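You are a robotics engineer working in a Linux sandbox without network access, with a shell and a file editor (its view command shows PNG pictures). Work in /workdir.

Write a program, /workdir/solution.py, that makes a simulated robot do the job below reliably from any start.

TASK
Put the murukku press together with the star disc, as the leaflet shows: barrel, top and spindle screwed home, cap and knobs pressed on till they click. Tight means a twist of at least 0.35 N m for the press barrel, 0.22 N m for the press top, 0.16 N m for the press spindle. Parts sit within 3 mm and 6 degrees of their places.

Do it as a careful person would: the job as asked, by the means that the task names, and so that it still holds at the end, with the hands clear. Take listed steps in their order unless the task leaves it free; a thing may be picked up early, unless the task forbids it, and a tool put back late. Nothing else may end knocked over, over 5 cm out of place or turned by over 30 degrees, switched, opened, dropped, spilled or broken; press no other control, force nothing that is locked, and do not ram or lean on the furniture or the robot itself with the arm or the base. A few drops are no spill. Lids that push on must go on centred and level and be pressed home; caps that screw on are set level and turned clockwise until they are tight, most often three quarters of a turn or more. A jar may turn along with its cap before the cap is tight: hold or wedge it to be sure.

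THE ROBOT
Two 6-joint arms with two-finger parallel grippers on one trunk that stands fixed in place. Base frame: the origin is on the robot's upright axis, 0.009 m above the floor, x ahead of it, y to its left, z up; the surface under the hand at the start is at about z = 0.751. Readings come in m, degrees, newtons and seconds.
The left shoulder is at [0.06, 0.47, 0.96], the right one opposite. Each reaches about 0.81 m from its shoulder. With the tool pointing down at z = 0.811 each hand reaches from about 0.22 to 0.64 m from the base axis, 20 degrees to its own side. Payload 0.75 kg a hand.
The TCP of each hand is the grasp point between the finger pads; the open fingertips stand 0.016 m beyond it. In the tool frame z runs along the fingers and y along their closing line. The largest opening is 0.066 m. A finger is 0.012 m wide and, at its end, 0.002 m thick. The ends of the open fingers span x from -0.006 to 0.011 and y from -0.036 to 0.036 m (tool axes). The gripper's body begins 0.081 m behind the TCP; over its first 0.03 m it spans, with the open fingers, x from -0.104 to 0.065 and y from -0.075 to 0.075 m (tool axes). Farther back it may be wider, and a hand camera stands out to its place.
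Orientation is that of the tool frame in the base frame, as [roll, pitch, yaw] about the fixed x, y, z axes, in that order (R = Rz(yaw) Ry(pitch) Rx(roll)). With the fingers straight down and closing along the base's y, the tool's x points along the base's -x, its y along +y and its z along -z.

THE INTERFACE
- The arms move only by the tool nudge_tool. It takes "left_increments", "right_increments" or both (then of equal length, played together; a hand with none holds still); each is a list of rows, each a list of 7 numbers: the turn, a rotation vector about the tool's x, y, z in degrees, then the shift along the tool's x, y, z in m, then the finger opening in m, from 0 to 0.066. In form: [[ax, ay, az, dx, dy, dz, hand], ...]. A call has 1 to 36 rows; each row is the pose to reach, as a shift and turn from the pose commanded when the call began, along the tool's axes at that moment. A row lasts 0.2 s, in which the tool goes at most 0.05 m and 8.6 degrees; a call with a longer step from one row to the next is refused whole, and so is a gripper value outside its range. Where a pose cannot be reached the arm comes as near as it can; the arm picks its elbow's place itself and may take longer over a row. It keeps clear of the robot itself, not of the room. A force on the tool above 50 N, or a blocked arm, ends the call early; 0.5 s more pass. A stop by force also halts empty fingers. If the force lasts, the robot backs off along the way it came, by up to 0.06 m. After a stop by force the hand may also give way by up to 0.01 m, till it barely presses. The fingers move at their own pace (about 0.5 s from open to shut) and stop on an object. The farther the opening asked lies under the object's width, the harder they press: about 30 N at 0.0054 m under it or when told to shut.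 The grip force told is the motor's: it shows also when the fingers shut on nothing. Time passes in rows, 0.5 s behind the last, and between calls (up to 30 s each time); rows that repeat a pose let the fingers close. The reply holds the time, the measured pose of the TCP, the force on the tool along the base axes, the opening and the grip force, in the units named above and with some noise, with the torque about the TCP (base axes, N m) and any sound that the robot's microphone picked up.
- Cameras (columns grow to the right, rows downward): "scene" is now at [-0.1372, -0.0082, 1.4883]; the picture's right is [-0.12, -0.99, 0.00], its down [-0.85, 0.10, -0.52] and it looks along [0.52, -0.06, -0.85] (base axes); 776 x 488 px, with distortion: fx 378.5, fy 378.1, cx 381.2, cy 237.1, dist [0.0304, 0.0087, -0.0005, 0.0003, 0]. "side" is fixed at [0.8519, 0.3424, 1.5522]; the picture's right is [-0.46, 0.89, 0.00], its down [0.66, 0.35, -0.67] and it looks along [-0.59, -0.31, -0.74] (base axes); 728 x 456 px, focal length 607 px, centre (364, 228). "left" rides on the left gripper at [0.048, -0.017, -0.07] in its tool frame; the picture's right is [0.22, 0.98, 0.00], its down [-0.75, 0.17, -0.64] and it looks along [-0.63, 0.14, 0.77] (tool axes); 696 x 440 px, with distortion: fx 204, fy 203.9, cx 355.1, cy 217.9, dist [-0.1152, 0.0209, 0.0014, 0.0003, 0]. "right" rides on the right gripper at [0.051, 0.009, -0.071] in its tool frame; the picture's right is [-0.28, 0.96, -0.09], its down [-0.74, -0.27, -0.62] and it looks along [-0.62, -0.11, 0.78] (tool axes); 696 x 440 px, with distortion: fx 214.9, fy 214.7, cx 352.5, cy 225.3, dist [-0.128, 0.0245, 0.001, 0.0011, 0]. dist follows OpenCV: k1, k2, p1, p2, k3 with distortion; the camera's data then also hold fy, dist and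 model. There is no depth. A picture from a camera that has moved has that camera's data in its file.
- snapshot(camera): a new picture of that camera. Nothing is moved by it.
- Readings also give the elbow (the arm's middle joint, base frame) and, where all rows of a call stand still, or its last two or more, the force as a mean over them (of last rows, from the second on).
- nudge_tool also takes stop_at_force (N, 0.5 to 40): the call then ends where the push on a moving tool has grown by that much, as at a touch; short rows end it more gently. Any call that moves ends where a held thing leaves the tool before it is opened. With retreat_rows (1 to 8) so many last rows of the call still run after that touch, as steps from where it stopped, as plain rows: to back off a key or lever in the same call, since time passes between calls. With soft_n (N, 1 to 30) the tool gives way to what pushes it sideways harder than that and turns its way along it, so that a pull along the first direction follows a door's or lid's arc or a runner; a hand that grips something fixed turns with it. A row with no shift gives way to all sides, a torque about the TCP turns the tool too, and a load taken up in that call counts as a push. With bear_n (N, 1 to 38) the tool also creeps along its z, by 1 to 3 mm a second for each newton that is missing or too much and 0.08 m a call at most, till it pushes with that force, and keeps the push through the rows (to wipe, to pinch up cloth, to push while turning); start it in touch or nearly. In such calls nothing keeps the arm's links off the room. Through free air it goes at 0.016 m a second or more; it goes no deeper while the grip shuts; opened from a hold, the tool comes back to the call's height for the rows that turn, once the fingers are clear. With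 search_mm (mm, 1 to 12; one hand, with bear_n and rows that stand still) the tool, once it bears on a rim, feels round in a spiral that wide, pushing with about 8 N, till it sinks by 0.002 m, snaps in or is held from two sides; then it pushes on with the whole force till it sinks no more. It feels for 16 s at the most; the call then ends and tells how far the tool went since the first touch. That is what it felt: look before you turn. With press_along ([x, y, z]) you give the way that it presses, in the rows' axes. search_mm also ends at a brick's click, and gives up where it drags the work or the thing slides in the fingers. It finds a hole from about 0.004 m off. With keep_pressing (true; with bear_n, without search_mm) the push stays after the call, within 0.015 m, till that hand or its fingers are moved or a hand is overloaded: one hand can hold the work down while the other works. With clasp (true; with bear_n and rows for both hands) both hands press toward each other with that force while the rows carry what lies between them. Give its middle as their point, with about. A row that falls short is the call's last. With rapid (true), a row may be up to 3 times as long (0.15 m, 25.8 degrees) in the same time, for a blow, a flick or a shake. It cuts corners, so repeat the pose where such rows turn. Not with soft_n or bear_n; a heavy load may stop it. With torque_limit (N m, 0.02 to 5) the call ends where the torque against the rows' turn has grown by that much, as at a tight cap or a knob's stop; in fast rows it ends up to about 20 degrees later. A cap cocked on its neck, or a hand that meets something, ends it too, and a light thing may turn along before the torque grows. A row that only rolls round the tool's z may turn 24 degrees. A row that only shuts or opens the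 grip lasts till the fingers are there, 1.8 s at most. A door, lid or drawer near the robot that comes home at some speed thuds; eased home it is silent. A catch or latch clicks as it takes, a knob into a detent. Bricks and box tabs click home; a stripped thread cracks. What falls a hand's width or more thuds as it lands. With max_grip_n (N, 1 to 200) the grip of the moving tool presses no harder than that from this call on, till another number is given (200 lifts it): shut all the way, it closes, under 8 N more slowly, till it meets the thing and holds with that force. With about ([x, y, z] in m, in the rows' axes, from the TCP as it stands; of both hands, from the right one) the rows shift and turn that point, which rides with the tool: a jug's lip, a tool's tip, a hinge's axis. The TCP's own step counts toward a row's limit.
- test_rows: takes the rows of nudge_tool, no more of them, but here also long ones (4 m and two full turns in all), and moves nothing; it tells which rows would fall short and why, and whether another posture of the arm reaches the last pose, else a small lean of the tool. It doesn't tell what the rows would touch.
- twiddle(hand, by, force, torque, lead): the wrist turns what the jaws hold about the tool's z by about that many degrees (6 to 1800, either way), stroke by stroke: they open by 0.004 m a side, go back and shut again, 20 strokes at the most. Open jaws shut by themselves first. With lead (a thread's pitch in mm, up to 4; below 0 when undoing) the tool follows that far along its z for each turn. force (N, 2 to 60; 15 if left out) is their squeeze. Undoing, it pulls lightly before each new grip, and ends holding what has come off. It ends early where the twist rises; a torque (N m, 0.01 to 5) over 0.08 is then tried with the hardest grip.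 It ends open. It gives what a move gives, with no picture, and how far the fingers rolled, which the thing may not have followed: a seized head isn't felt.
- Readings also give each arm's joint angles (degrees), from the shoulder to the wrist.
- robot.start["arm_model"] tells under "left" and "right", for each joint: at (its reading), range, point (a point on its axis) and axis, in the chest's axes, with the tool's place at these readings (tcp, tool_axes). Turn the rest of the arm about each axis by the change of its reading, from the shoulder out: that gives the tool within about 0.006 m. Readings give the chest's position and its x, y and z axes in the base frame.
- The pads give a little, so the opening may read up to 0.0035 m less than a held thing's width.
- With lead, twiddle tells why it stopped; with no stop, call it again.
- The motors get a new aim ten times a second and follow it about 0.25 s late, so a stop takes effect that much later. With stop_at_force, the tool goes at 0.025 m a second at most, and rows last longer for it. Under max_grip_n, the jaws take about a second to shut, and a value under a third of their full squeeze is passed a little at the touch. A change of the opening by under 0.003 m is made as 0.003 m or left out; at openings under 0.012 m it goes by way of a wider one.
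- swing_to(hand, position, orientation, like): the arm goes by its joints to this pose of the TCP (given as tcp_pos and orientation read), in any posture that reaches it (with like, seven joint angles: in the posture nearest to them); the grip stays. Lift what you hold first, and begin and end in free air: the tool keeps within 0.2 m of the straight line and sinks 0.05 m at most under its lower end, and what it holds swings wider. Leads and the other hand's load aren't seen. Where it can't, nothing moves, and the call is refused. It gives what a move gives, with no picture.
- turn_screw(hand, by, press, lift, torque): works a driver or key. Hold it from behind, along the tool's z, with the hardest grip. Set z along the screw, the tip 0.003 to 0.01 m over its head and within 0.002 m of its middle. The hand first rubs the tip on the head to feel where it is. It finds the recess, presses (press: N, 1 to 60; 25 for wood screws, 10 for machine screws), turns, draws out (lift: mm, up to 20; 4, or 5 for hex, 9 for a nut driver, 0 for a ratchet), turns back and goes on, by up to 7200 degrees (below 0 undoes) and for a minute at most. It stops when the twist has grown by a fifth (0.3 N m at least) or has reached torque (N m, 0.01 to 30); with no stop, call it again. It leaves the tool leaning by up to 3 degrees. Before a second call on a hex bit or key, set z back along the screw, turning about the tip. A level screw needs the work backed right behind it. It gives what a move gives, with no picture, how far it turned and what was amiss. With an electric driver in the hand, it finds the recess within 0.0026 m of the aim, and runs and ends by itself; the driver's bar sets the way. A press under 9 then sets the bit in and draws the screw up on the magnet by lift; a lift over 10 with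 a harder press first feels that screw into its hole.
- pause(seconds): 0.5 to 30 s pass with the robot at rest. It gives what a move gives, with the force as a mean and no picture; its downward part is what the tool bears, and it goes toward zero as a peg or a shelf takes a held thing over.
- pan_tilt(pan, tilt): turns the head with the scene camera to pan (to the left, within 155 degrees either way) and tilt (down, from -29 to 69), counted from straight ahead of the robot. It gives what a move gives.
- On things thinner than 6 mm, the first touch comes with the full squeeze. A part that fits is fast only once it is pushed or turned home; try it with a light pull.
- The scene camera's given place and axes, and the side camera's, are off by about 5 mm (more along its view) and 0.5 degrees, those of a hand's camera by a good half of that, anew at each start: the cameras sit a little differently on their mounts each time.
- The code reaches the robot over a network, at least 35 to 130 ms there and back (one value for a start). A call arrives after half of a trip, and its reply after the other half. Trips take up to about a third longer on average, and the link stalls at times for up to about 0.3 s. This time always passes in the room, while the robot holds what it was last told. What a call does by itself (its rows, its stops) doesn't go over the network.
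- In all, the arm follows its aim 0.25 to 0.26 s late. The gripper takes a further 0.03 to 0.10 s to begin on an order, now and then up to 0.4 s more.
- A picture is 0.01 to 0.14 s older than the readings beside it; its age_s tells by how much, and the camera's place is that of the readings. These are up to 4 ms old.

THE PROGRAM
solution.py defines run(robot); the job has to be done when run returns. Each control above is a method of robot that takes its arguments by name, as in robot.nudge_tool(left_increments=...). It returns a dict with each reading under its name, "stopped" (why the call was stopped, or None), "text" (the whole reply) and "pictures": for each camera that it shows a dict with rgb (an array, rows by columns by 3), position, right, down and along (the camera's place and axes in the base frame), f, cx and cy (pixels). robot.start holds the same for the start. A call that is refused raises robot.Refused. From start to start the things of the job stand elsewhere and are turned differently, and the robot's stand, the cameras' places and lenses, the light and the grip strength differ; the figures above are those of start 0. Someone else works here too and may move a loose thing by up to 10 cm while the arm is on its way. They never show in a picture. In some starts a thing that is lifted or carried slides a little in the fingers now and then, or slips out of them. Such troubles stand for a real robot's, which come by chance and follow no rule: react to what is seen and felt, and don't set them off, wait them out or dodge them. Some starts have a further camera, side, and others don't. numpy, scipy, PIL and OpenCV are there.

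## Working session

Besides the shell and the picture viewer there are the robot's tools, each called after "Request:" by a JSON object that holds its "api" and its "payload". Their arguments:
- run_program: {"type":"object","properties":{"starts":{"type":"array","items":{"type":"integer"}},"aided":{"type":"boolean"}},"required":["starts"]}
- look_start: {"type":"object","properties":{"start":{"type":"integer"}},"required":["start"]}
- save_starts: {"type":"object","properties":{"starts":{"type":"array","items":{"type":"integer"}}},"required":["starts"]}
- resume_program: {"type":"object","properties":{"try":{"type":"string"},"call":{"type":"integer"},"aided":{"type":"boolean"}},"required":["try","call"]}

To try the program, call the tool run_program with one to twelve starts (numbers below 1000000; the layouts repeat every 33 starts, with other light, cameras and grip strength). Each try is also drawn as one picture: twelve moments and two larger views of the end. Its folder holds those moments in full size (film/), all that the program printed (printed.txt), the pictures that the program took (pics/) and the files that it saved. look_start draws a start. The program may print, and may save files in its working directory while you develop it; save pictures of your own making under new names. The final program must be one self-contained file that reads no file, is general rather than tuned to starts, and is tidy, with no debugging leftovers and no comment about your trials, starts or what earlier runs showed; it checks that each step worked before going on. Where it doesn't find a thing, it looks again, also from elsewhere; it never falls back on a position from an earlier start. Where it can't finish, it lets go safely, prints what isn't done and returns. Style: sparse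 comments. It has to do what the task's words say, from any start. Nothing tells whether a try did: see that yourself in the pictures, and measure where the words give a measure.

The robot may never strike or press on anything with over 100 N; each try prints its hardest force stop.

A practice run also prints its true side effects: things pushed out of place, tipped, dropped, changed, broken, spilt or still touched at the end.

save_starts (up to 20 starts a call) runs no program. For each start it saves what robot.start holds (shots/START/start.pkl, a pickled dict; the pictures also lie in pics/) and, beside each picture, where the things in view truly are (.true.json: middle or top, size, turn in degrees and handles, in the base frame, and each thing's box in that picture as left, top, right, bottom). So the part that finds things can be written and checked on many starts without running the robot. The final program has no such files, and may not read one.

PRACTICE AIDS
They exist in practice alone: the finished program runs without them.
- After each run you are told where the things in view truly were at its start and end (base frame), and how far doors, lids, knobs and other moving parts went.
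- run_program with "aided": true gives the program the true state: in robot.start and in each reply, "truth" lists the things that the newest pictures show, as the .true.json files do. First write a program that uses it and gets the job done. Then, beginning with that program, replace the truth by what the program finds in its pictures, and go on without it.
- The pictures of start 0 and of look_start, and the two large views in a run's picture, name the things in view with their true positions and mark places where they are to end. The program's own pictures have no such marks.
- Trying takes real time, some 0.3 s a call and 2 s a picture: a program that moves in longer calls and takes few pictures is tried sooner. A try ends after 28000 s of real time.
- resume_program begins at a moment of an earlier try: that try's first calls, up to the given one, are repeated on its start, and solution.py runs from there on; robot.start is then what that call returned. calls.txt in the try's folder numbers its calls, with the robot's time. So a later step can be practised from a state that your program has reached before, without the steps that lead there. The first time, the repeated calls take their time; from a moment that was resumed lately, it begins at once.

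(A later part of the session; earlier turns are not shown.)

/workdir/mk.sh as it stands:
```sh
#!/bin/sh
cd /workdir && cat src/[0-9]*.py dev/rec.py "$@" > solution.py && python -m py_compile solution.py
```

```bash
cd /workdir && cat src/70_fitting.py src/80_run.py
```

```text
# ---------------------------------------------------------------- fitting a part

# The part that each goes on, and the heights on it (mm) where its foot enters, is let go and ends.
Seat = namedtuple('Seat', 'under entry rest home')
SEATS = {'disc': Seat('stand', 76, 82, 64.6), 'barrel': Seat('stand', 76, 72.8, 66.3), 'piston': Seat('barrel', 75, 25, 0),
         'top': Seat('barrel', 75, 69.2, 63.3), 'spindle': Seat('top', 34.3, 29.6, 9.9),
         'handle': Seat('spindle', 81, 70.6, 61), 'cap': Seat('spindle', 81, 75.3, 74.8), 'knob': Seat('handle', 24, 9, 8.5)}
# A thread's pitch, the height over which the part is gripped and its width there (mm), the twist when tight (N m), and
# how hard and in what steps the hand bears down (N): the fingertips find a ledge on all but the spindle.
Thread = namedtuple('Thread', 'pitch ledge width tight push ramp')
THREADS = {'barrel': Thread(2, 17, 50, 0.35, 34, 4.2), 'top': Thread(2, 16, 26, 0.22, 34, 4.2),
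           'spindle': Thread(4.9, 49.5, 22, 0.16, 12, 0.65)}


class Fitting:
    """One part's way from the table to its place on the press."""

    def __init__(self, bench, kind):
        self.bench, self.bot, self.kind, self.seat = bench, bench.bot, kind, SEATS[kind]
        self.arm, self.part, self.twist, self.x, self.misses, self.rounds = None, None, 0, 0, 0, 0
        self.arc, self.dip = 75 * (kind == 'spindle'), (58 if kind == 'disc' else 22) * DEG
        self.rises = np.linspace(0, max(self.seat.entry - self.seat.rest, 0) + 24, 3) * MM
        self.onward = cache(self.onward)
        if kind == 'knob':
            away_from = next((t.middle for t in bench.press if t.kind == 'knob'), 0 * X)
            self.x = max((PIN, -PIN), key=lambda x: norm(bench.part('handle').point(0, x) - away_from))

    def spot(self, height):
        return self.bench.part(self.seat.under).point(height, self.x)

    def offset(self, part):
        """How far the part's foot is off the axis, and how high, in mm."""
        off = (pos(part.at) - self.spot(0)) / MM / self.bench.scale
        return norm(off[:2]), off[2]

    @property
    def carried(self):
        if not self.arm.holding:
            raise Trouble('it slipped out of the fingers')
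        return self.arm.load.moved(self.arm.at @ self.arm.load.at)

    def onward(self, arm, hold):
        there = Thing(self.kind, pose(self.spot(self.seat.rest)), self.bench.scale)
        costs = grasp_costs(self.bench, arm, grasps(there, hold, LEANS, np.arange(0, 360, 15) * DEG),
                            opening_for(there, hold, 8), self.rises)
        return with_arc(costs, self.arc // 15).min(1) + 1.3 * abs(LEANS - BEST_LEAN.get(self.kind, 40 * DEG))

    def fetch(self):
        bench = self.bench
        for number in range(8):
            for arm in self.bot.arms:
                bench.park(arm)
            if self.misses < 2 and not any(t.kind == self.kind for t in bench.loose):
                search(bench)
            things = [t for t in bench.loose if t.kind == self.kind]
            if not things:
                self.misses += 1
                raise Trouble('it is not to be seen')
            grasp, rest = min((plan_grasp(bench, t, self.onward) for t in things), key=lambda g: g.cost), None
            if grasp.cost > 18:
                cost, first, place = min((plan_shift(bench, t, self.onward) for t in things), key=lambda plan: plan[0])
                if cost + 6 < grasp.cost:
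                    grasp, rest = first, place
            if not grasp.arm:
                bench.loose, self.misses = [t for t in bench.loose if t not in things], self.misses + 1
                raise Trouble('no hand can take hold of it')
            note('  grasp', grasp.cost, grasp.arm.name, grasp.hold[:3], np.arccos(-axis_of(grasp.tool) @ axis_of(grasp.thing.at)) / DEG, bool(rest))
            self.arm = grasp.arm
            if pick_up(bench, grasp):
                if not rest:
                    return
                set_down(bench, self.arm, rest)
            elif number % 3 == 2:
                bench.loose = [t for t in bench.loose if t.kind != self.kind]
        raise Trouble('it could not be picked up')

    def views(self, others):
        views = [arm.look() for arm in self.bot.arms if norm(pos(arm.at) - self.spot(self.seat.entry)) < 0.22]
        if not views:
            raise Trouble('no camera gets a view of the press')
        return sight_press(self.bench, views, others)

    def sight_load(self, widely=False):
        """Finds anew how the load sits in the fingers, as seen against its seat."""
        arm, load = self.arm, self.arm.load
        views = [view.relative(arm.at) for view in self.views([self.carried])]
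        press = [thing.moved(inverse(arm.at) @ thing.at) for thing in self.bench.press]
        if self.kind == 'cap':
            hovering = self.offset(self.carried)[1] > self.seat.entry + 2
            load, score = crossing(load, sorted(views, key=lambda view: view.chain is not arm)[:1 + hovering], press)
        else:
            slips = np.array([0, -11, 11, -23, 23, -36, 36] if widely else [0]) * DEG
            guesses = [load.moved(turned(load.at, about(1, slip), load.point(arm.hold.height))) for slip in slips]
            load, score = likeliest(guesses, views, 2.5 * MM, np.array([1.5, 2.5, 1.5]) * (1 + widely) * DEG, press)
        if score < 0.16:
            raise Trouble('it is not seen in the fingers')
        arm.load = load
        note('  load', self.bot.robot.n, (pos(self.carried.at) - self.spot(self.seat.entry)) / MM, self.carried.tilt / DEG)

    def aimed(self, height):
        """The tool pose, near the present one, that holds the load upright at this height over its seat."""
        r = uprighting(axis_of(self.carried.at)) @ rot(self.arm.at)
        return pose(self.spot(height) - r @ pos(self.arm.load.at), r)

    def offer(self):
        """Brings the load over its seat, with the other hand looking on."""
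        bench, arm = self.bench, self.arm
        for _ in range(3):
            bench.park(arm.other)
            tool = place_for(bench, arm, pose(self.spot(self.seat.rest)), self.rises + 2.5 * MM, self.arc)
            bench.go(arm, arm.solve(shifted(tool, self.rises[-1] * Z), arm.solve(tool)[4]), arm.load)
            arm.plans = list(self.first_stroke(tool))
            bench.placed = [self.carried, arm.load.moved(tool @ arm.load.at)]
            watch(bench, arm.other, self.spot(self.seat.entry + 8))
            bench.placed = []
            self.sight_load(widely=True)
            if self.carried.tilt < 7 * DEG:
                return
        raise Trouble('it keeps slipping in the fingers')

    def lowest(self):
        """How low the load may be taken; the disc and the piston go as far as the fingers can follow."""
        if self.kind not in ('disc', 'piston'):
            return self.seat.rest - 2.5
        heights = np.arange(self.seat.rest + 5, self.seat.home, -0.5)
        fingers = apply(np.array([self.aimed(h) for h in heights]), hand_balls(self.arm.opening + 6 * MM)[:, :3])
        room = self.bench.part(self.seat.under).distance(fingers).min(1)
        return heights[np.minimum.accumulate(room) > 2.5 * MM].min(initial=heights[0])

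    def lower(self, aside):
        """Lets the load down into its seat. Tells if it went in."""
        arm, entry, lowest = self.arm, self.seat.entry, self.lowest()
        hover = max(entry + 2.8, lowest)
        if self.offset(self.carried)[1] < entry:
            arm.move(shifted(arm.at, (self.spot(hover + 4) - pos(self.carried.at)) * Z), 0.006)
        arm.move(self.aimed(hover + 4), 0.006)
        self.sight_load()
        ok = arm.settle(shifted(self.aimed(hover), aside), self.spot(hover), 10, up=1.4 * MM)
        note('  settled', ok, (pos(self.carried.at) - self.spot(entry)) / MM)
        if self.kind == 'disc':
            return self.offset(self.carried)[0] < 0.9
        bias, stalls, height = arm.bias, 0, self.offset(self.carried)[1]
        while stalls < 6 and height > lowest + 1.5:
            goal = max(height - (2.5 if height > entry - 4 else 6), lowest)
            arm.creep(shifted(self.aimed(goal), aside), self.spot(goal))
            height, before = self.offset(self.carried)[1], height
            stalls = 0 if before - height > 0.5 else stalls + (1 if height > entry + 1.2 else 3)
            note('    down', (pos(self.carried.at) - self.spot(entry)) / MM, arm.force[2])
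        arm.bias = bias
        self.sight_load()
        return self.seated()

    def seated(self):
        """Tells if the load is in its seat. The spindle's thread may catch at its very tip."""
        (off, height), (_, entry, rest, _) = self.offset(self.carried), self.seat
        highest = entry + 1.5 if self.kind == 'spindle' else rest + min(2.2, 0.55 * (entry - rest))
        return height < highest and off < 2.6 + 0.3 * max(entry - height - 2.5, 0)

    def first_stroke(self, tool):
        """The postures of a clockwise turn from this tool pose, as far as the arm gets."""
        path = self.arm.solve(turned(tool, about(2, -np.arange(0, self.arc + 1, STRIDE) * DEG), self.spot(0)), self.arm.q[4])
        good = (self.arm.slack(path) > 0) & (abs(np.diff(path, axis=0, prepend=path[:1])).max(1) < 30 * DEG)
        good &= self.bench.gaps(self.arm, path, self.arm.opening + 0.01).min(1) > 2 * MM
        return path[:max(np.cumprod(good).sum(), 1)]

    def insert(self):
        arm = self.arm
        self.offer()
        self.bot.heard = ''
        for reach, heading in [(0, 0), (0, 0), (0.9, 0), (0.9, 120), (0.9, 240), (1.7, 60), (1.7, 180), (1.7, 300)]:
            if self.lower(reach * MM * about(2, heading * DEG)[:, 0]):
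                break
        else:
            raise Trouble('it does not go in')
        if self.arc:
            arm.follow(self.first_stroke(self.aimed(self.offset(self.carried)[1] - 4)))
        if self.kind == 'cap':
            self.push(40)
        self.part, self.bench.placed = self.carried, [self.carried]
        draw_back(arm, arm.opening + (0.006 if self.kind == 'piston' else 0.011))
        self.inspect()

    def inspect(self):
        """Finds how the part sits on the press."""
        (_, entry, rest, home), height = self.seat, self.offset(self.part)[1]
        heights = [np.clip(height, home, entry)] if self.kind in THREADS else sorted({home, min(rest, entry), height})
        upright = uprighting(axis_of(self.part.at)) @ rot(self.part.at)
        guesses = [self.part.moved(pose(self.spot(height), upright)) for height in heights]
        views = self.views(guesses[:1])
        guesses = [self.part.moved(pose(self.spot(height), about(2, yaw * DEG) @ upright))
                   for height, yaw in grid(heights, range(0, 180 if self.kind == 'handle' else 1, 12))]
        part, score = likeliest(guesses, views, np.array([0.7, 0.7, 3]) * MM, np.array([1.5, 1.5, 4]) * DEG, self.bench.press)
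        if score < 0.33 and self.kind in THREADS:
            cocked = [part.moved(pose(self.spot(entry), about(2, yaw * DEG) @ about(0, 15 * DEG))) for yaw in range(0, 360, 60)]
            other = likeliest(cocked, views, 3 * MM, 4 * DEG, self.bench.press)
            part, score = other if other[1] > score + 0.1 else (part, score)
        note('  INSPECT', self.bot.robot.n, self.offset(part)[0], self.offset(part)[1] - self.seat.home, part.tilt / DEG, score)
        # The empty stand has rims like the disc's, but not its colour.
        empty = self.kind == 'disc' and miscolour(part, [max(views, key=lambda v: unit(pos(v.pose) - part.middle)[2])]) > 0.1
        if empty or score < (0.25 if self.kind in ('barrel', 'top') else 0.16):
            raise Trouble('it is not seen on the press')
        self.part, self.bench.placed = part, [part]

    @property
    def home(self):
        off, height = self.offset(self.part)
        return off < 2.2 and -4 < height - self.seat.home < 2.2 and self.part.tilt < 5 * DEG

    @property
    def clicked(self):
        """A knob may lever the cap off, with a pop; then both have to click."""
        return self.bot.heard.count('snap') > self.bot.heard.count('pop')

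    def push(self, most):
        """Presses down ever harder till it clicks; off the axis, a little inward and clockwise, so the press stays put."""
        arm = self.arm
        aim, q, start = arm.aim, arm.q, pos(arm.at)
        inward = (self.bench.press[0].middle - self.spot(0)) * [1, 1, 0] / (PIN * MM)
        way = 0.2 * inward + 0.1 * np.cross(Z, inward) + 0.12 * unit((start - arm.shoulder) * [1, 1, 0]) - Z
        for asked in [*np.arange(3, min(most, 36), 4), most]:
            drift = (pos(arm.at) - start) * [1, 1, 0]
            note('    push', asked, (pos(arm.at) - start) / MM, arm.force[2], self.bot.heard)
            if self.clicked or norm(drift) > 6 * MM or (start - pos(arm.at))[2] > 6 * MM:
                break
            if arm.send([aim + arm.bending(q, np.r_[asked * way - 0.8 * drift / MM, 0, 0, 0])] * 3):
                break
        arm.follow([q])

    def clear(self):
        """Parks both arms, the one farther from the press first."""
        for arm in sorted(self.bot.arms, key=lambda arm: arm is self.arm):
            self.bench.park(arm)

    def look_again(self):
        watch(self.bench, self.arm.other, self.spot(self.seat.entry), self.dip)
        self.inspect()

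    def take_hold(self, tool, width, opening):
        """Grips the part, higher up if the fingers meet its ledge. Returns how much higher, in mm."""
        for lift in (0, 2.5, 5, 7.5):
            target = shifted(tool, lift * MM * Z)
            self.arm.move(target)
            self.arm.settle(target, pos(target), 3, across=0.6 * MM, up=MM)
            if abs(self.arm.grip(0) - width + MM) < 3 * MM:
                return lift
            self.arm.grip(opening)
        raise Trouble('the fingers did not close on it')

    def straddle(self, stroke, height, opening, far):
        """Brings the open fingers round the part. Returns where in the stroke they are."""
        tools = shifted(stroke, self.spot(height + 4))
        entry, way_out = plan_entry(self.bench, self.arm, tools, opening, far)
        come_to(self.bench, self.arm, tools[entry], opening, way_out, 1)
        self.views([self.part])
        target = shifted(stroke[entry], self.spot(height + 4))
        self.arm.move(target)
        if norm(pos(self.arm.at) - pos(target)) > 9 * MM:
            raise Trouble('the fingers do not get round it')
        return entry

    def screw(self):
        """Turns the part, stroke by stroke, down its thread. Returns the twist that it took in the end."""
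        bench, (pitch, ledge, width, tight, *_), home = self.bench, THREADS[self.kind], self.seat.home
        width, height = width * MM * bench.scale, self.offset(self.part)[1]
        opening, far = min(width + 0.014, WIDE), self.part.height - ledge * MM + 0.008
        self.clear()
        arm, stroke = self.arm, _ = plan_strokes(bench, self.part, ledge, opening)
        done = self.straddle(stroke, height, opening, far)
        # The twist is read true only with the wrist in the plane of the arm.
        aside = np.cross(axis_of(stroke), unit(self.spot(0) - arm.shoulder))[:, 2]
        probe = np.argmin(abs(aside[1:-1]) - 1e-4 * np.arange(len(stroke) - 2))
        lead, counted, limit, best, tries, snug = pitch * STRIDE / 360, height, tight + 0.05, 0, 0, False
        for _ in range(60):
            to_go = int((min(height, counted + 1) - home) / lead)
            ending = snug or to_go < probe + 8
            last = probe if ending else min(len(stroke) - 1, to_go)
            first = last if snug else max(last - max(to_go, 10), 0)
            back = np.linspace(done, first, abs(done - first) + 1).round().astype(int)
            arm.track(arm.solve(shifted(stroke[back], self.spot(height + 4)), 1), 0)
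            lift = self.take_hold(shifted(stroke[first], self.spot(height)), width, opening)
            height, counted = height + lift, counted + lift
            sunk = lead * np.arange(last - first + 1)
            path = arm.solve(shifted(stroke[first:last + 1], self.spot(height) - sunk[:, None] * MM * Z), 1)
            stopped = not snug and arm.follow(path, 2, 4, torque_limit=limit)
            reached = norm(path - arm.q).argmin()
            height, counted, done = height - sunk[reached], min(counted, height) - 0.7 * sunk[reached], first + reached
            note('  stroke', self.bot.robot.n, height + sunk[reached] - home, reached, last - first, step_between(arm.tool(path[reached]), arm.at)[:3] / MM, arm.twist(self.spot(0)), arm.opening / MM, stopped and self.bot.reply['stopped'][:30])
            due = snug or ending and not stopped and (min(height, counted + 1) < home - 0.3 or arm.twist(self.spot(0)) > 0.13)
            twist = self.tighten(tight + 0.17) if due else 0
            best, tries = max(best, twist), tries + (twist > min(tight - 0.03, 0.2))
            arm.grip(opening)
            arm.anchor()
            if twist > tight + 0.17 - 0.04 * tries or tries > 3 or counted < home - 1 - 1.5 * pitch:
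                break
            snug, limit = stopped and height < home + 1.5, limit + 0.07 * stopped
            part = self.part.moved(pose(self.spot(max(height, home))))
            views = self.views([part])
            part = part.moved(pose(self.spot(max(height, home))))
            self.part = part.fitted(views, np.array([0.1, 0.1, 2]) * MM, others=bench.press)
            height = np.clip(self.offset(self.part)[1], home, self.seat.entry)
        draw_back(arm, opening, plan_entry(bench, arm, shifted(stroke[[done]], self.spot(height + 4)), opening, far)[1])
        self.part = self.part.moved(pose(self.spot(max(height, home))))
        bench.placed = [self.part]
        note('  TIGHT', twist)
        return best

    def tighten(self, wanted):
        """Twists the gripped part, bearing down harder while the stand turns along. Returns the twist that it took."""
        *_, most, ramp = THREADS[self.kind]
        arm, foot, start, twists, push = self.arm, self.spot(0), self.arm.at, [0, 0], most / 3
        ahead = arm.relaxed() - arm.q
        for step in range(16):
            tool = turned(start, about(2, -1.25 * step * DEG), foot)
            drift = pos(arm.at) - pos(tool)
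            q = arm.solve(shifted(tool, max(drift[2], -6 * MM) * Z), 1)
            force = -push * Z - 0.5 * drift * [1, 1, 0] / MM
            if arm.send([q + ahead + arm.bending(q, np.r_[force, 0, 0, 0])] * 4):
                break
            twists.append(arm.twist(foot))
            note('    twist', step, arm.twist(foot), push, arm.force, (step_between(start, arm.at) / np.r_[[MM] * 3, [DEG] * 3])[[0, 1, 2, 5]])
            if min(twists[-2:]) > wanted or step > 3 and max(twists[-3:]) < 0.12:
                break
            push = min(push + min(ramp * (twists[-1] < twists[-2] + 0.1), 0.6 * (38 - norm(arm.force))), most)
        arm.send([arm.q + ahead] * 2)
        self.bench.press = [t.moved(shifted(t.at, drift * [1, 1, 0])) for t in self.bench.press]
        return sorted(twists)[-2]

    def drop_handle(self):
        """Pushes the bar round with a fingertip, so that the handle drops once it matches the hexagon."""
        angles = heading_of(rot(self.part.at)[:, 0]) + np.linspace(50, -50, 46) * DEG
        self.clear()
        self.bench.placed = []
        paths = [self.spot(self.seat.rest + 3.5) + 0.026 * self.bench.scale * about(2, angles + end)[..., 0] for end in (0, np.pi)]
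        arm, tools = self.arm, _ = plan_touch(self.bench, paths)
        self.bench.placed = [self.part]
        come_to(self.bench, arm, tools[0], 0)
        arm.move(tools[0], 0.005)
        arm.settle(tools[0], pos(tools[0]), 3, across=MM, up=0.7 * MM)
        arm.follow(arm.solve(tools, arm.q[4]))
        draw_back(arm, 0)
        arm.grip(WIDE)
        self.look_again()

    def press_on(self, most=0):
        """Presses on the part's top with shut fingertips, or else rubs it lightly round to free it from a rim."""
        self.clear()
        top = apply(self.part.at, self.part.height * Z)
        arm, (tool,) = self.arm, _ = plan_touch(self.bench, [top[None]])
        corners = apply(tool, np.vstack([FINGER[0], FINGER[0] * [1, -1, 1]]))
        tool = shifted(tool, top - corners[corners[:, 2] < corners[:, 2].min() + 0.3 * MM].mean(0))
        come_to(self.bench, arm, tool, 0)
        arm.move(shifted(tool, 0.004 * Z), 0.005)
        arm.settle(shifted(tool, 0.003 * Z), pos(tool), 4, across=0.6 * MM)
        arm.move(shifted(tool, -0.002 * Z), 0.002)
        if most:
            self.push(most)
        else:
            circle = 5 * MM * about(2, np.arange(0, 720, 30) * DEG)[..., 0] - 0.003 * Z
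            arm.follow(arm.solve(shifted(tool, circle), arm.q[4]), 1, 3)
        draw_back(arm, 0)
        arm.grip(WIDE)
        self.look_again()

    def pinch(self):
        """Squeezes the knob onto the bar between the fingers; a push from above would lever the cap off."""
        self.clear()
        arm, tool = self.arm, _ = plan_pinch(self.bench, (self.spot(0) + self.part.point(31)) / 2)
        come_to(self.bench, arm, tool, WIDE, -0.035 * axis_of(tool))
        arm.move(tool)
        arm.settle(tool, pos(tool), 3, across=0.8 * MM, up=MM)
        arm.grip(0)
        arm.send([arm.aim] * 4)
        note('  pinch', arm.name, step_between(tool, arm.at)[:3] / MM, arm.opening / MM / self.bench.scale, self.bot.heard)
        draw_back(arm, WIDE, -0.035 * axis_of(tool))
        self.look_again()

    def fasten(self):
        if self.kind in THREADS:
            if not self.home or self.twist < THREADS[self.kind].tight:
                self.twist, self.rounds = self.screw(), self.rounds + 1
                self.look_again()
            if self.twist < THREADS[self.kind].tight:
                if self.rounds < 2 or not self.home:
                    raise Trouble('it is not tight')
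                self.bench.doubts.append(f'The {self.kind} is home, but was not felt to be tight.')
        elif self.kind == 'handle' and not self.home:
            self.drop_handle()
        elif self.kind in ('cap', 'knob') and not self.clicked:
            self.rounds += 1
            if self.kind == 'knob' and self.rounds % 3:
                self.pinch()
            else:
                self.press_on(min(38 + 6 * self.rounds, 60) if self.kind == 'cap' else 44)
            if 'snap' not in self.bot.heard:
                if self.rounds < 4 or not self.home:
                    raise Trouble('it did not click')
                self.bench.doubts.append(f'The {self.kind} is home, but was not heard to click.')
        elif not self.home:
            self.press_on()
        if not self.home:
            raise Trouble('it does not sit in its place')

    def lodged(self):
        if self.offset(self.carried)[0] < 3:
            with suppress(Trouble):
                self.sight_load(widely=True)
                return self.carried.tilt < 6 * DEG and self.seated()
        return False

    def recover(self):
        """Frees the hands and finds out where the part has got to."""
        bench, arm = self.bench, self.arm
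        if arm and arm.load and (not arm.holding or self.lodged()):
            part, arm.load = arm.load.moved(arm.at @ arm.load.at), None
            self.part = part if self.offset(part)[0] < 30 else None
        free_hands(bench)
        if bench.lost:
            search(bench)
        if self.part:
            bench.placed = [self.part.moved(pose(self.spot(min(self.offset(self.part)[1], self.seat.entry)), rot(self.part.at)))]
            for arm in self.bot.arms:
                watch(bench, arm, self.spot(self.seat.entry), self.dip)
            try:
                self.inspect()
            except Trouble:
                self.part = self.part if bench.lost or self.twist else None
            self.clear()
        if bench.lost:
            raise Trouble('the press is not to be seen')
        if self.part and (self.part.tilt > 6 * DEG or self.offset(self.part)[0] > 3) and self.kind != 'disc':
            bench.loose.append(self.part)
            self.part = None
        bench.placed = [self.part] if self.part else []

    def carry_out(self):
        for attempt in range(7):
            try:
                if attempt:
                    self.recover()
                if not self.part:
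                    self.fetch()
                    self.insert()
                self.fasten()
                break
            except Trouble as trouble:
                print(f'{self.kind}: {trouble}')
                note('TROUBLE', self.bot.robot.n, trouble)
        else:
            raise Trouble(f'the {self.kind} could not be fitted')
        yaw = heading_of(rot(self.part.at)[:, 0])
        height = (self.offset(self.part)[1] + self.seat.home) / 2
        self.bench.press.append(self.part.moved(pose(self.spot(height), about(2, yaw))))
        self.bench.placed, self.bench.snags = [], []
        self.clear()
        if self.kind == 'knob' and 'pop' in self.bot.heard and not self.clicked:
            cap = Fitting(self.bench, 'cap')
            cap.part, self.bot.heard = self.bench.part('cap'), ''
            self.bench.press.remove(cap.part)
            cap.carry_out()


def run(robot):
    bench = Bench(Bot(robot))
    try:
        survey(bench)
        for kind in STEPS:
            Fitting(bench, kind).carry_out()
        print('The press is put together.', *bench.doubts)
    except Trouble as trouble:
        print(f'Stopped: {trouble}. Not done:', ', '.join(STEPS[max(len(bench.press) - 1, 0):]))
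        with suppress(Trouble):
            free_hands(bench)
```

```bash
cd /workdir && ./mk.sh dev/main.py && rm -rf tmp/src046 && cp -r src tmp/src046 && df -h /workdir | tail -1 && du -sh runs && ls runs | wc -l
```

```text
/dev/vda        252G   14G   68G  17% /
12G	runs
149
```

Request:
{"api": "run_program", "payload": {"starts": [133,136,139,140,141,143,146,149,151,137,148,156]}}

```text
start 133: the simulator could not run this start; take another

start 136: the program ran to its end; ended at 1778 s after 1111 calls; force stops 0; side effects: none; picture: runs/046_start136/film.png
truly, at the start (base frame, m): press stand middle [0.511, -0.148, 0.803], turned -79.0 degrees; star disc middle [0.422, 0.064, 0.783], turned 106.0 degrees; press piston middle [0.487, 0.082, 0.809], turned 101.0 degrees; cross handle middle [0.516, -0.405, 0.784], turned 167.0 degrees; press barrel middle [0.477, 0.157, 0.8], turned 101.0 degrees; press top middle [0.537, -0.005, 0.789], turned 39.0 degrees; press spindle middle [0.442, -0.359, 0.78], turned -157.0 degrees; spindle cap middle [0.555, -0.524, 0.77], turned -141.0 degrees; wooden knob middle [0.494, -0.353, 0.788], turned 158.0 degrees; wooden knob middle [0.482, -0.316, 0.784], turned -9.0 degrees; ribbon disc middle [0.431, -0.015, 0.783], turned -83.0 degrees; pinhole disc middle [0.412, 0.148, 0.783], turned -83.0 degrees; disc board middle [0.469, 0.072, 0.773], turned -83.0 degrees; murukku leaflet middle [0.686, 0.012, 0.897], turned -82.0 degrees; spindle board middle [0.537, -0.356, 0.783], turned -74.0 degrees
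truly, at the end (base frame, m): press stand middle [0.5, -0.146, 0.803], turned -69.0 degrees; star disc middle [0.5, -0.146, 0.83], turned 98.0 degrees; press piston middle [0.499, -0.146, 0.868], turned 36.0 degrees; cross handle middle [0.5, -0.146, 0.98], turned 174.0 degrees; press barrel middle [0.5, -0.146, 0.869], turned 91.0 degrees; press top middle [0.5, -0.146, 0.912], turned 28.0 degrees; press spindle middle [0.5, -0.146, 0.946], turned 117.0 degrees; spindle cap middle [0.5, -0.146, 0.986], turned -33.0 degrees; wooden knob middle [0.553, -0.152, 0.992], turned 138.0 degrees; wooden knob middle [0.446, -0.14, 0.992], turned 151.0 degrees; press lever middle [0.47, 0.538, 0.832], turned to -0.0 degrees (shut 0.0, open 140.0); press plate middle [0.439, 0.555, 0.798], turned to -0.0 degrees (shut 0.0, open 112.0); puri press middle [0.439, 0.557, 0.798], turned -121.0 degrees; spindle board middle [0.537, -0.356, 0.783], turned -74.0 degrees
truly, parts that move: press lever turns from 0 (shut) to 140 (open) degrees: -0 at the start, -0 to -0 on the way, -0 at the end; press plate turns from 0 (shut) to 112 (open) degrees: -0 at the start, -0 to -0 on the way, -0 at the end
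knob: it does not sit in its place

start 139: the program ran to its end; ended at 1669 s after 989 calls; force stops 0; side effects: none; picture: runs/046_start139/film.png
truly, at the start (base frame, m): press stand middle [0.432, -0.031, 0.791], turned -77.0 degrees; star disc middle [0.361, 0.181, 0.771], turned -59.0 degrees; press piston middle [0.474, 0.244, 0.797], turned -28.0 degrees; cross handle middle [0.411, -0.419, 0.77], turned -82.0 degrees; press barrel middle [0.454, 0.327, 0.783], turned 105.0 degrees; press top middle [0.466, 0.113, 0.777], turned -97.0 degrees; press spindle middle [0.548, -0.308, 0.766], turned -21.0 degrees; spindle cap middle [0.339, -0.378, 0.759], turned -96.0 degrees; wooden knob middle [0.434, -0.171, 0.772], turned -38.0 degrees; wooden knob middle [0.366, -0.327, 0.772], turned -88.0 degrees; ribbon disc middle [0.37, 0.112, 0.771], turned -87.0 degrees; pinhole disc middle [0.361, 0.259, 0.771], turned -87.0 degrees; disc board middle [0.413, 0.188, 0.762], turned -87.0 degrees; spindle board middle [0.445, -0.268, 0.772], turned -85.0 degrees; murukku leaflet middle [0.619, 0.101, 0.886], turned -88.0 degrees
truly, at the end (base frame, m): press stand middle [0.432, -0.032, 0.791], turned -77.0 degrees; star disc middle [0.432, -0.032, 0.817], turned 20.0 degrees; press piston middle [0.432, -0.031, 0.854], turned -110.0 degrees; cross handle middle [0.432, -0.031, 0.961], turned 12.0 degrees; press barrel middle [0.432, -0.032, 0.855], turned 140.0 degrees; press top middle [0.432, -0.032, 0.896], turned -102.0 degrees; press spindle middle [0.432, -0.032, 0.928], turned 133.0 degrees; spindle cap middle [0.432, -0.032, 0.967], turned -157.0 degrees; wooden knob middle [0.381, -0.043, 0.972], turned -152.0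 degrees; wooden knob middle [0.482, -0.02, 0.972], turned -93.0 degrees; press lever middle [0.451, 0.638, 0.821], turned to -0.0 degrees (shut 0.0, open 140.0); press plate middle [0.419, 0.653, 0.787], turned to -0.0 degrees (shut 0.0, open 112.0); puri press middle [0.419, 0.654, 0.787], turned -117.0 degrees; pinhole disc middle [0.362, 0.259, 0.771], turned -87.0 degrees; spindle board middle [0.445, -0.268, 0.772], turned -85.0 degrees; bottle cap middle [0.596, -0.513, 0.772], turned 2.0 degrees
truly, parts that move: press lever turns from 0 (shut) to 140 (open) degrees: -0 at the start, -0 to -0 on the way, -0 at the end; press plate turns from 0 (shut) to 112 (open) degrees: -0 at the start, -0 to -0 on the way, -0 at the end
knob: it does not sit in its place

start 140: the program ran to its end; ended at 1715 s after 1018 calls; force stops 0; side effects: none; picture: runs/046_start140/film.png
truly, at the start (base frame, m): press stand middle [0.388, -0.134, 0.79], turned -87.0 degrees; star disc middle [0.363, 0.091, 0.771], turned 78.0 degrees; press piston middle [0.477, 0.105, 0.796], turned -35.0 degrees; cross handle middle [0.369, -0.475, 0.772], turned -68.0 degrees; press barrel middle [0.465, 0.252, 0.779], turned 165.0 degrees; press top middle [0.437, 0.024, 0.776], turned 55.0 degrees; press spindle middle [0.377, -0.284, 0.77], turned -124.0 degrees; spindle cap middle [0.255, -0.251, 0.758], turned -67.0 degrees; wooden knob middle [0.272, -0.135, 0.764], turned -131.0 degrees; wooden knob middle [0.302, -0.378, 0.772], turned 25.0 degrees; pinhole disc middle [0.377, 0.17, 0.771], turned -101.0 degrees; ribbon disc middle [0.349, 0.019, 0.771], turned -101.0 degrees; disc board middle [0.415, 0.085, 0.761], turned -101.0 degrees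; murukku leaflet middle [0.598, -0.041, 0.885], turned -101.0 degrees; spindle board middle [0.357, -0.36, 0.771], turned -111.0 degrees
truly, at the end (base frame, m): press stand middle [0.388, -0.133, 0.79], turned -88.0 degrees; star disc middle [0.389, -0.134, 0.817], turned -9.0 degrees; press piston middle [0.388, -0.134, 0.854], turned -104.0 degrees; cross handle middle [0.388, -0.133, 0.964], turned 137.0 degrees; press barrel middle [0.388, -0.133, 0.856], turned 171.0 degrees; press top middle [0.388, -0.133, 0.897], turned 75.0 degrees; press spindle middle [0.388, -0.133, 0.93], turned -104.0 degrees; spindle cap middle [0.388, -0.133, 0.97], turned 156.0 degrees; wooden knob middle [0.35, -0.097, 0.975], turned -156.0 degrees; wooden knob middle [0.426, -0.169, 0.975], turned -101.0 degrees; spindle board middle [0.357, -0.36, 0.771], turned -111.0 degrees; press lever middle [0.561, 0.508, 0.82], turned to -0.0 degrees (shut 0.0, open 140.0); bottle cap middle [0.436, -0.642, 0.771], turned -19.0 degrees; press plate middle [0.539, 0.536, 0.786], turned to -0.0 degrees (shut 0.0, open 112.0); puri press middle [0.539, 0.537, 0.786], turned -143.0 degrees
truly, parts that move: press lever turns from 0 (shut) to 140 (open) degrees: -0 at the start, -0 to -0 on the way, -0 at the end; press plate turns from 0 (shut) to 112 (open) degrees: -0 at the start, -0 to -0 on the way, -0 at the end

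start 141: the program ran to its end; ended at 1939 s after 1004 calls; force stops 0; side effects: the hand isn't clear of mp handle; picture: runs/046_start141/film.png
truly, at the start (base frame, m): press stand middle [0.47, -0.009, 0.791], turned -98.0 degrees; star disc middle [0.41, 0.216, 0.772], turned 77.0 degrees; press piston middle [0.509, 0.37, 0.79], turned -142.0 degrees; cross handle middle [0.559, -0.348, 0.765], turned 57.0 degrees; press barrel middle [0.494, 0.233, 0.788], turned 25.0 degrees; press top middle [0.506, 0.124, 0.777], turned -124.0 degrees; press spindle middle [0.384, -0.388, 0.763], turned -145.0 degrees; spindle cap middle [0.343, -0.303, 0.759], turned -131.0 degrees; wooden knob middle [0.338, 0.01, 0.765], turned -1.0 degrees; wooden knob middle [0.59, -0.139, 0.764], turned 59.0 degrees; ribbon disc middle [0.408, 0.132, 0.771], turned -90.0 degrees; pinhole disc middle [0.407, 0.298, 0.772], turned -90.0 degrees; disc board middle [0.458, 0.215, 0.762], turned -90.0 degrees; spindle board middle [0.461, -0.215, 0.772], turned -90.0 degrees; murukku leaflet middle [0.655, 0.119, 0.886], turned -90.0 degrees
truly, at the end (base frame, m): press stand middle [0.472, -0.013, 0.791], turned -110.0 degrees; star disc middle [0.472, -0.013, 0.819], turned -34.0 degrees; press piston middle [0.472, -0.013, 0.857], turned 103.0 degrees; cross handle middle [0.47, -0.013, 0.974], turned 22.0 degrees; press barrel middle [0.472, -0.013, 0.858], turned -24.0 degrees; press top middle [0.472, -0.013, 0.9], turned 78.0 degrees; press spindle middle [0.472, -0.013, 0.934], turned -38.0 degrees; spindle cap middle [0.343, -0.303, 0.759], turned -131.0 degrees; wooden knob middle [0.338, 0.01, 0.765], turned -1.0 degrees; wooden knob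 middle [0.59, -0.139, 0.764], turned 59.0 degrees; ribbon disc middle [0.408, 0.131, 0.771], turned -90.0 degrees; murukku leaflet middle [0.655, 0.119, 0.886], turned -90.0 degrees; disc board middle [0.458, 0.215, 0.762], turned -90.0 degrees; spindle board middle [0.461, -0.215, 0.772], turned -90.0 degrees; pinhole disc middle [0.407, 0.298, 0.772], turned -90.0 degrees; flowered water bottle middle [0.864, 0.054, 0.89], turned -102.0 degrees
truly, parts that move: press lever turns from 0 (shut) to 140 (open) degrees: -0 at the start, -0 to -0 on the way, -0 at the end; press plate turns from 0 (shut) to 112 (open) degrees: -0 at the start, -0 to -0 on the way, -0 at the end
handle: it does not sit in its place
handle: it does not sit in its place
handle: it does not sit in its place
handle: it does not sit in its place
handle: it does not sit in its place
handle: it does not sit in its place
handle: it does not sit in its place

start 143: the program ran to its end; ended at 1592 s after 924 calls; force stops 0; side effects: none; picture: runs/046_start143/film.png
truly, at the start (base frame, m): press stand middle [0.42, 0.08, 0.795], turned -80.0 degrees; star disc middle [0.303, 0.297, 0.772], turned -83.0 degrees; press piston middle [0.306, 0.066, 0.793], turned 177.0 degrees; cross handle middle [0.484, -0.248, 0.775], turned -164.0 degrees; press barrel middle [0.374, 0.429, 0.787], turned 25.0 degrees; press top middle [0.394, 0.225, 0.779], turned 173.0 degrees; press spindle middle [0.548, -0.066, 0.767], turned 116.0 degrees; spindle cap middle [0.574, -0.132, 0.76], turned -170.0 degrees; wooden knob middle [0.584, -0.186, 0.766], turned -89.0 degrees; wooden knob middle [0.453, -0.195, 0.774], turned -14.0 degrees; spindle board middle [0.441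, -0.137, 0.774], turned -80.0 degrees; ribbon disc middle [0.319, 0.217, 0.772], turned -82.0 degrees; disc board middle [0.357, 0.301, 0.762], turned -81.0 degrees; murukku leaflet middle [0.581, 0.228, 0.886], turned -80.0 degrees; pinhole disc middle [0.296, 0.37, 0.772], turned -82.0 degrees
truly, at the end (base frame, m): press stand middle [0.418, 0.084, 0.795], turned -127.0 degrees; star disc middle [0.419, 0.083, 0.824], turned 102.0 degrees; press piston middle [0.419, 0.084, 0.864], turned 133.0 degrees; cross handle middle [0.419, 0.084, 0.984], turned -147.0 degrees; press barrel middle [0.418, 0.084, 0.866], turned -5.0 degrees; press top middle [0.418, 0.084, 0.911], turned 113.0 degrees; press spindle middle [0.418, 0.084, 0.947], turned 32.0 degrees; spindle cap middle [0.418, 0.084, 0.99], turned -106.0 degrees; wooden knob middle [0.467, 0.115, 0.996], turned -148.0 degrees; wooden knob middle [0.371, 0.053, 0.996], turned -69.0 degrees; pinhole disc middle [0.295, 0.37, 0.772], turned -82.0 degrees; press lever middle [0.344, 0.719, 0.821], turned to -0.0 degrees (shut 0.0, open 140.0); press plate middle [0.319, 0.743, 0.787], turned to -0.0 degrees (shut 0.0, open 112.0); disc board middle [0.356, 0.301, 0.762], turned -82.0 degrees; puri press middle [0.319, 0.744, 0.788], turned -135.0 degrees; ribbon disc middle [0.318, 0.217, 0.772], turned -82.0 degrees
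truly, parts that move: press lever turns from 0 (shut) to 140 (open) degrees: -0 at the start, -0 to -0 on the way, -0 at the end; press plate turns from 0 (shut) to 112 (open) degrees: -0 at the start, -0 to -0 on the way, -0 at the end

start 146: the program ran to its end; ended at 1679 s after 915 calls; force stops 0; side effects: none; picture: runs/046_start146/film.png
truly, at the start (base frame, m): press stand middle [0.396, -0.091, 0.791], turned -82.0 degrees; star disc middle [0.385, 0.112, 0.774], turned 91.0 degrees; press piston middle [0.473, 0.113, 0.798], turned 20.0 degrees; cross handle middle [0.345, -0.288, 0.774], turned 39.0 degrees; press barrel middle [0.514, 0.238, 0.781], turned -40.0 degrees; press top middle [0.472, 0.033, 0.778], turned 32.0 degrees; press spindle middle [0.389, -0.375, 0.772], turned 65.0 degrees; spindle cap middle [0.497, -0.254, 0.768], turned -157.0 degrees; wooden knob middle [0.554, -0.261, 0.765], turned 106.0 degrees; wooden knob middle [0.411, -0.446, 0.766], turned 0.0 degrees; ribbon disc middle [0.383, 0.037, 0.774], turned -96.0 degrees; pinhole disc middle [0.398, 0.182, 0.774], turned -96.0 degrees; disc board middle [0.442, 0.104, 0.763], turned -96.0 degrees; murukku leaflet middle [0.64, -0.01, 0.887], turned -95.0 degrees; spindle board middle [0.411, -0.313, 0.773], turned -97.0 degrees
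truly, at the end (base frame, m): press stand middle [0.395, -0.078, 0.791], turned -103.0 degrees; star disc middle [0.395, -0.078, 0.818], turned 120.0 degrees; press piston middle [0.395, -0.079, 0.854], turned -53.0 degrees; cross handle middle [0.395, -0.078, 0.961], turned -114.0 degrees; press barrel middle [0.395, -0.078, 0.855], turned 123.0 degrees; press top middle [0.395, -0.078, 0.896], turned 51.0 degrees; press spindle middle [0.395, -0.078, 0.928], turned 6.0 degrees; spindle cap middle [0.395, -0.078, 0.967], turned -86.0 degrees; wooden knob middle [0.374, -0.125, 0.972], turned 162.0 degrees; wooden knob middle [0.416, -0.031, 0.972], turned -99.0 degrees; press lever middle [0.553, 0.553, 0.822], turned to -0.0 degrees (shut 0.0, open 140.0); press plate middle [0.522, 0.569, 0.788], turned to -0.0 degrees (shut 0.0, open 112.0); puri press middle [0.522, 0.57, 0.788], turned -117.0 degrees; spindle board middle [0.411, -0.313, 0.773], turned -97.0 degrees; bottle cap middle [0.54, -0.607, 0.772], turned -79.0 degrees
truly, parts that move: press lever turns from 0 (shut) to 140 (open) degrees: -0 at the start, -0 to -0 on the way, -0 at the end; press plate turns from 0 (shut) to 112 (open) degrees: -0 at the start, -0 to -0 on the way, -0 at the end

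start 149: the program ran to its end; ended at 1773 s after 1023 calls; force stops 0; side effects: none; picture: runs/046_start149/film.png
truly, at the start (base frame, m): press stand middle [0.516, -0.059, 0.806], turned -69.0 degrees; star disc middle [0.405, 0.146, 0.787], turned 113.0 degrees; press piston middle [0.502, 0.098, 0.812], turned 91.0 degrees; cross handle middle [0.516, -0.383, 0.789], turned 39.0 degrees; press barrel middle [0.494, 0.322, 0.795], turned -138.0 degrees; press top middle [0.346, 0.301, 0.785], turned 22.0 degrees; press spindle middle [0.712, -0.208, 0.779], turned -21.0 degrees; spindle cap middle [0.519, -0.32, 0.783], turned -26.0 degrees; wooden knob middle [0.467, -0.292, 0.784], turned -177.0 degrees; wooden knob middle [0.689, -0.312, 0.78], turned -85.0 degrees; pinhole disc middle [0.388, 0.215, 0.787], turned -75.0 degrees; ribbon disc middle [0.426, 0.067, 0.787], turned -75.0 degrees; disc board middle [0.452, 0.153, 0.777], turned -75.0 degrees; spindle board middle [0.559, -0.282, 0.788], turned -83.0 degrees; murukku leaflet middle [0.667, 0.108, 0.902], turned -75.0 degrees
truly, at the end (base frame, m): press stand middle [0.505, -0.062, 0.806], turned -79.0 degrees; star disc middle [0.504, -0.063, 0.832], turned 44.0 degrees; press piston middle [0.505, -0.062, 0.868], turned 28.0 degrees; cross handle middle [0.505, -0.062, 0.974], turned 0.0 degrees; press barrel middle [0.505, -0.062, 0.869], turned 129.0 degrees; press top middle [0.505, -0.062, 0.91], turned -70.0 degrees; press spindle middle [0.505, -0.062, 0.942], turned 180.0 degrees; spindle cap middle [0.505, -0.062, 0.98], turned -58.0 degrees; wooden knob middle [0.556, -0.062, 0.985], turned -108.0 degrees; wooden knob middle [0.454, -0.062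, 0.985], turned -121.0 degrees; press lever middle [0.388, 0.58, 0.837], turned to -0.0 degrees (shut 0.0, open 140.0); press plate middle [0.359, 0.599, 0.803], turned to -0.0 degrees (shut 0.0, open 112.0); puri press middle [0.359, 0.6, 0.803], turned -125.0 degrees; pinhole disc middle [0.388, 0.215, 0.787], turned -75.0 degrees
truly, parts that move: press lever turns from 0 (shut) to 140 (open) degrees: -0 at the start, -0 to -0 on the way, -0 at the end; press plate turns from 0 (shut) to 112 (open) degrees: -0 at the start, -0 to -0 on the way, -0 at the end

start 151: the program ran to its end; ended at 1693 s after 1004 calls; force stops 0; side effects: none; picture: runs/046_start151/film.png
truly, at the start (base frame, m): press stand middle [0.455, -0.025, 0.796], turned -100.0 degrees; star disc middle [0.414, 0.196, 0.775], turned 94.0 degrees; press piston middle [0.517, 0.165, 0.801], turned 86.0 degrees; cross handle middle [0.47, -0.344, 0.778], turned 142.0 degrees; press barrel middle [0.527, 0.263, 0.792], turned 17.0 degrees; press top middle [0.49, 0.099, 0.781], turned -81.0 degrees; press spindle middle [0.323, -0.391, 0.771], turned 19.0 degrees; spindle cap middle [0.472, -0.171, 0.772], turned 68.0 degrees; wooden knob middle [0.388, -0.368, 0.777], turned -128.0 degrees; wooden knob middle [0.534, -0.242, 0.769], turned -153.0 degrees; ribbon disc middle [0.407, 0.114, 0.775], turned -98.0 degrees; disc board middle [0.468, 0.189, 0.766], turned -98.0 degrees; spindle board middle [0.404, -0.267, 0.777], turned -91.0 degrees; pinhole disc middle [0.429, 0.276, 0.775], turned -98.0 degrees; murukku leaflet middle [0.653, 0.055, 0.891], turned -98.0 degrees; bottle cap middle [0.528, -0.541, 0.776], turned -35.0 degrees
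truly, at the end (base frame, m): press stand middle [0.448, -0.055, 0.796], turned -120.0 degrees; star disc middle [0.449, -0.055, 0.823], turned -17.0 degrees; press piston middle [0.448, -0.055, 0.86], turned 98.0 degrees; cross handle middle [0.448, -0.055, 0.97], turned 39.0 degrees; press barrel middle [0.448, -0.055, 0.862], turned 166.0 degrees; press top middle [0.448, -0.055, 0.903], turned -6.0 degrees; press spindle middle [0.448, -0.055, 0.937], turned 100.0 degrees; spindle cap middle [0.448, -0.054, 0.977], turned 75.0 degrees; wooden knob middle [0.489, -0.021, 0.982], turned -177.0 degrees; wooden knob middle [0.407, -0.088, 0.982], turned -136.0 degrees; bottle cap middle [0.528, -0.541, 0.776], turned -35.0 degrees; pinhole disc middle [0.429, 0.276, 0.775], turned -98.0 degrees; press lever middle [0.597, 0.616, 0.825], turned to -0.0 degrees (shut 0.0, open 140.0); spindle board middle [0.403, -0.266, 0.777], turned -90.0 degrees; press plate middle [0.573, 0.642, 0.791], turned to -0.0 degrees (shut 0.0, open 112.0); puri press middle [0.574, 0.643, 0.792], turned -140.0 degrees
truly, parts that move: press lever turns from 0 (shut) to 140 (open) degrees: -0 at the start, -0 to -0 on the way, -0 at the end; press plate turns from 0 (shut) to 112 (open) degrees: -0 at the start, -0 to -0 on the way, -0 at the end

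start 137: the program ran to its end; ended at 1752 s after 1014 calls; force stops 0; side effects: none; picture: runs/046_start137/film.png
truly, at the start (base frame, m): press stand middle [0.455, -0.081, 0.803], turned -90.0 degrees; star disc middle [0.38, 0.11, 0.786], turned 83.0 degrees; press piston middle [0.475, 0.105, 0.809], turned 77.0 degrees; cross handle middle [0.626, -0.398, 0.778], turned 94.0 degrees; press barrel middle [0.498, 0.277, 0.792], turned 16.0 degrees; press top middle [0.464, 0.042, 0.79], turned 127.0 degrees; press spindle middle [0.359, -0.122, 0.776], turned -132.0 degrees; spindle cap middle [0.354, -0.046, 0.773], turned -21.0 degrees; wooden knob middle [0.39, -0.277, 0.78], turned -137.0 degrees; wooden knob middle [0.507, -0.191, 0.778], turned 112.0 degrees; pinhole disc middle [0.364, 0.182, 0.786], turned -82.0 degrees; ribbon disc middle [0.386, 0.036, 0.786], turned -82.0 degrees; disc board middle [0.423, 0.116, 0.776], turned -82.0 degrees; murukku leaflet middle [0.632, 0.047, 0.9], turned -82.0 degrees; spindle board middle [0.487, -0.323, 0.785], turned -86.0 degrees
truly, at the end (base frame, m): press stand middle [0.453, -0.081, 0.803], turned -114.0 degrees; star disc middle [0.453, -0.081, 0.829], turned 74.0 degrees; press piston middle [0.454, -0.081, 0.864], turned 17.0 degrees; cross handle middle [0.454, -0.081, 0.968], turned -25.0 degrees; press barrel middle [0.453, -0.081, 0.865], turned 40.0 degrees; press top middle [0.453, -0.081, 0.904], turned 39.0 degrees; press spindle middle [0.453, -0.081, 0.936], turned 156.0 degrees; spindle cap middle [0.453, -0.081, 0.973], turned -14.0 degrees; wooden knob middle [0.408, -0.06, 0.978], turned -166.0 degrees; wooden knob middle [0.499, -0.102, 0.978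], turned -97.0 degrees; press lever middle [0.403, 0.603, 0.835], turned to -0.0 degrees (shut 0.0, open 140.0); press plate middle [0.387, 0.573, 0.8], turned to -0.0 degrees (shut 0.0, open 112.0); puri press middle [0.385, 0.573, 0.801], turned -30.0 degrees; spindle board middle [0.489, -0.323, 0.785], turned -86.0 degrees; pinhole disc middle [0.364, 0.182, 0.786], turned -82.0 degrees
truly, parts that move: press lever turns from 0 (shut) to 140 (open) degrees: -0 at the start, -0 to -0 on the way, -0 at the end; press plate turns from 0 (shut) to 112 (open) degrees: -0 at the start, -0 to -0 on the way, -0 at the end

start 148: the simulator could not run this start; take another

start 156: the program ran to its end; ended at 1648 s after 962 calls; force stops 0; side effects: none; picture: runs/046_start156/film.png
truly, at the start (base frame, m): press stand middle [0.421, -0.015, 0.797], turned -104.0 degrees; star disc middle [0.412, 0.197, 0.774], turned -80.0 degrees; press piston middle [0.504, 0.217, 0.802], turned -105.0 degrees; cross handle middle [0.505, -0.24, 0.769], turned 73.0 degrees; press barrel middle [0.527, 0.367, 0.785], turned 153.0 degrees; press top middle [0.503, 0.126, 0.781], turned 147.0 degrees; press spindle middle [0.416, -0.362, 0.773], turned -75.0 degrees; spindle cap middle [0.34, 0.196, 0.763], turned 8.0 degrees; wooden knob middle [0.287, -0.382, 0.769], turned -109.0 degrees; wooden knob middle [0.467, -0.141, 0.777], turned 30.0 degrees; spindle board middle [0.378, -0.236, 0.777], turned -100.0 degrees; ribbon disc middle [0.396, 0.124, 0.774], turned -101.0 degrees; disc board middle [0.461, 0.189, 0.765], turned -101.0 degrees; pinhole disc middle [0.425, 0.274, 0.774], turned -101.0 degrees; bottle cap middle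 [0.479, -0.536, 0.775], turned -13.0 degrees; big kneading bowl middle [0.727, -0.279, 0.815], turned -101.0 degrees
truly, at the end (base frame, m): press stand middle [0.406, -0.026, 0.797], turned 33.0 degrees; star disc middle [0.405, -0.025, 0.825], turned -30.0 degrees; press piston middle [0.407, -0.026, 0.865], turned 73.0 degrees; cross handle middle [0.406, -0.026, 0.98], turned 87.0 degrees; press barrel middle [0.406, -0.026, 0.866], turned 124.0 degrees; press top middle [0.406, -0.026, 0.91], turned -13.0 degrees; press spindle middle [0.406, -0.026, 0.945], turned -91.0 degrees; spindle cap middle [0.406, -0.026, 0.987], turned -77.0 degrees; wooden knob middle [0.403, -0.082, 0.993], turned -119.0 degrees; wooden knob middle [0.409, 0.029, 0.993], turned 166.0 degrees; bottle cap middle [0.479, -0.536, 0.775], turned -13.0 degrees; pinhole disc middle [0.425, 0.274, 0.774], turned -101.0 degrees; press plate middle [0.57, 0.64, 0.79], turned to -0.0 degrees (shut 0.0, open 112.0); spindle board middle [0.379, -0.235, 0.777], turned -100.0 degrees; press lever middle [0.602, 0.654, 0.824], turned to -0.0 degrees (shut 0.0, open 140.0); puri press middle [0.569, 0.641, 0.791], turned -70.0 degrees
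truly, parts that move: press plate turns from 0 (shut) to 112 (open) degrees: -0 at the start, -0 to -0 on the way, -0 at the end; press lever turns from 0 (shut) to 140 (open) degrees: -0 at the start, -0 to -0 on the way, -0 at the end
```

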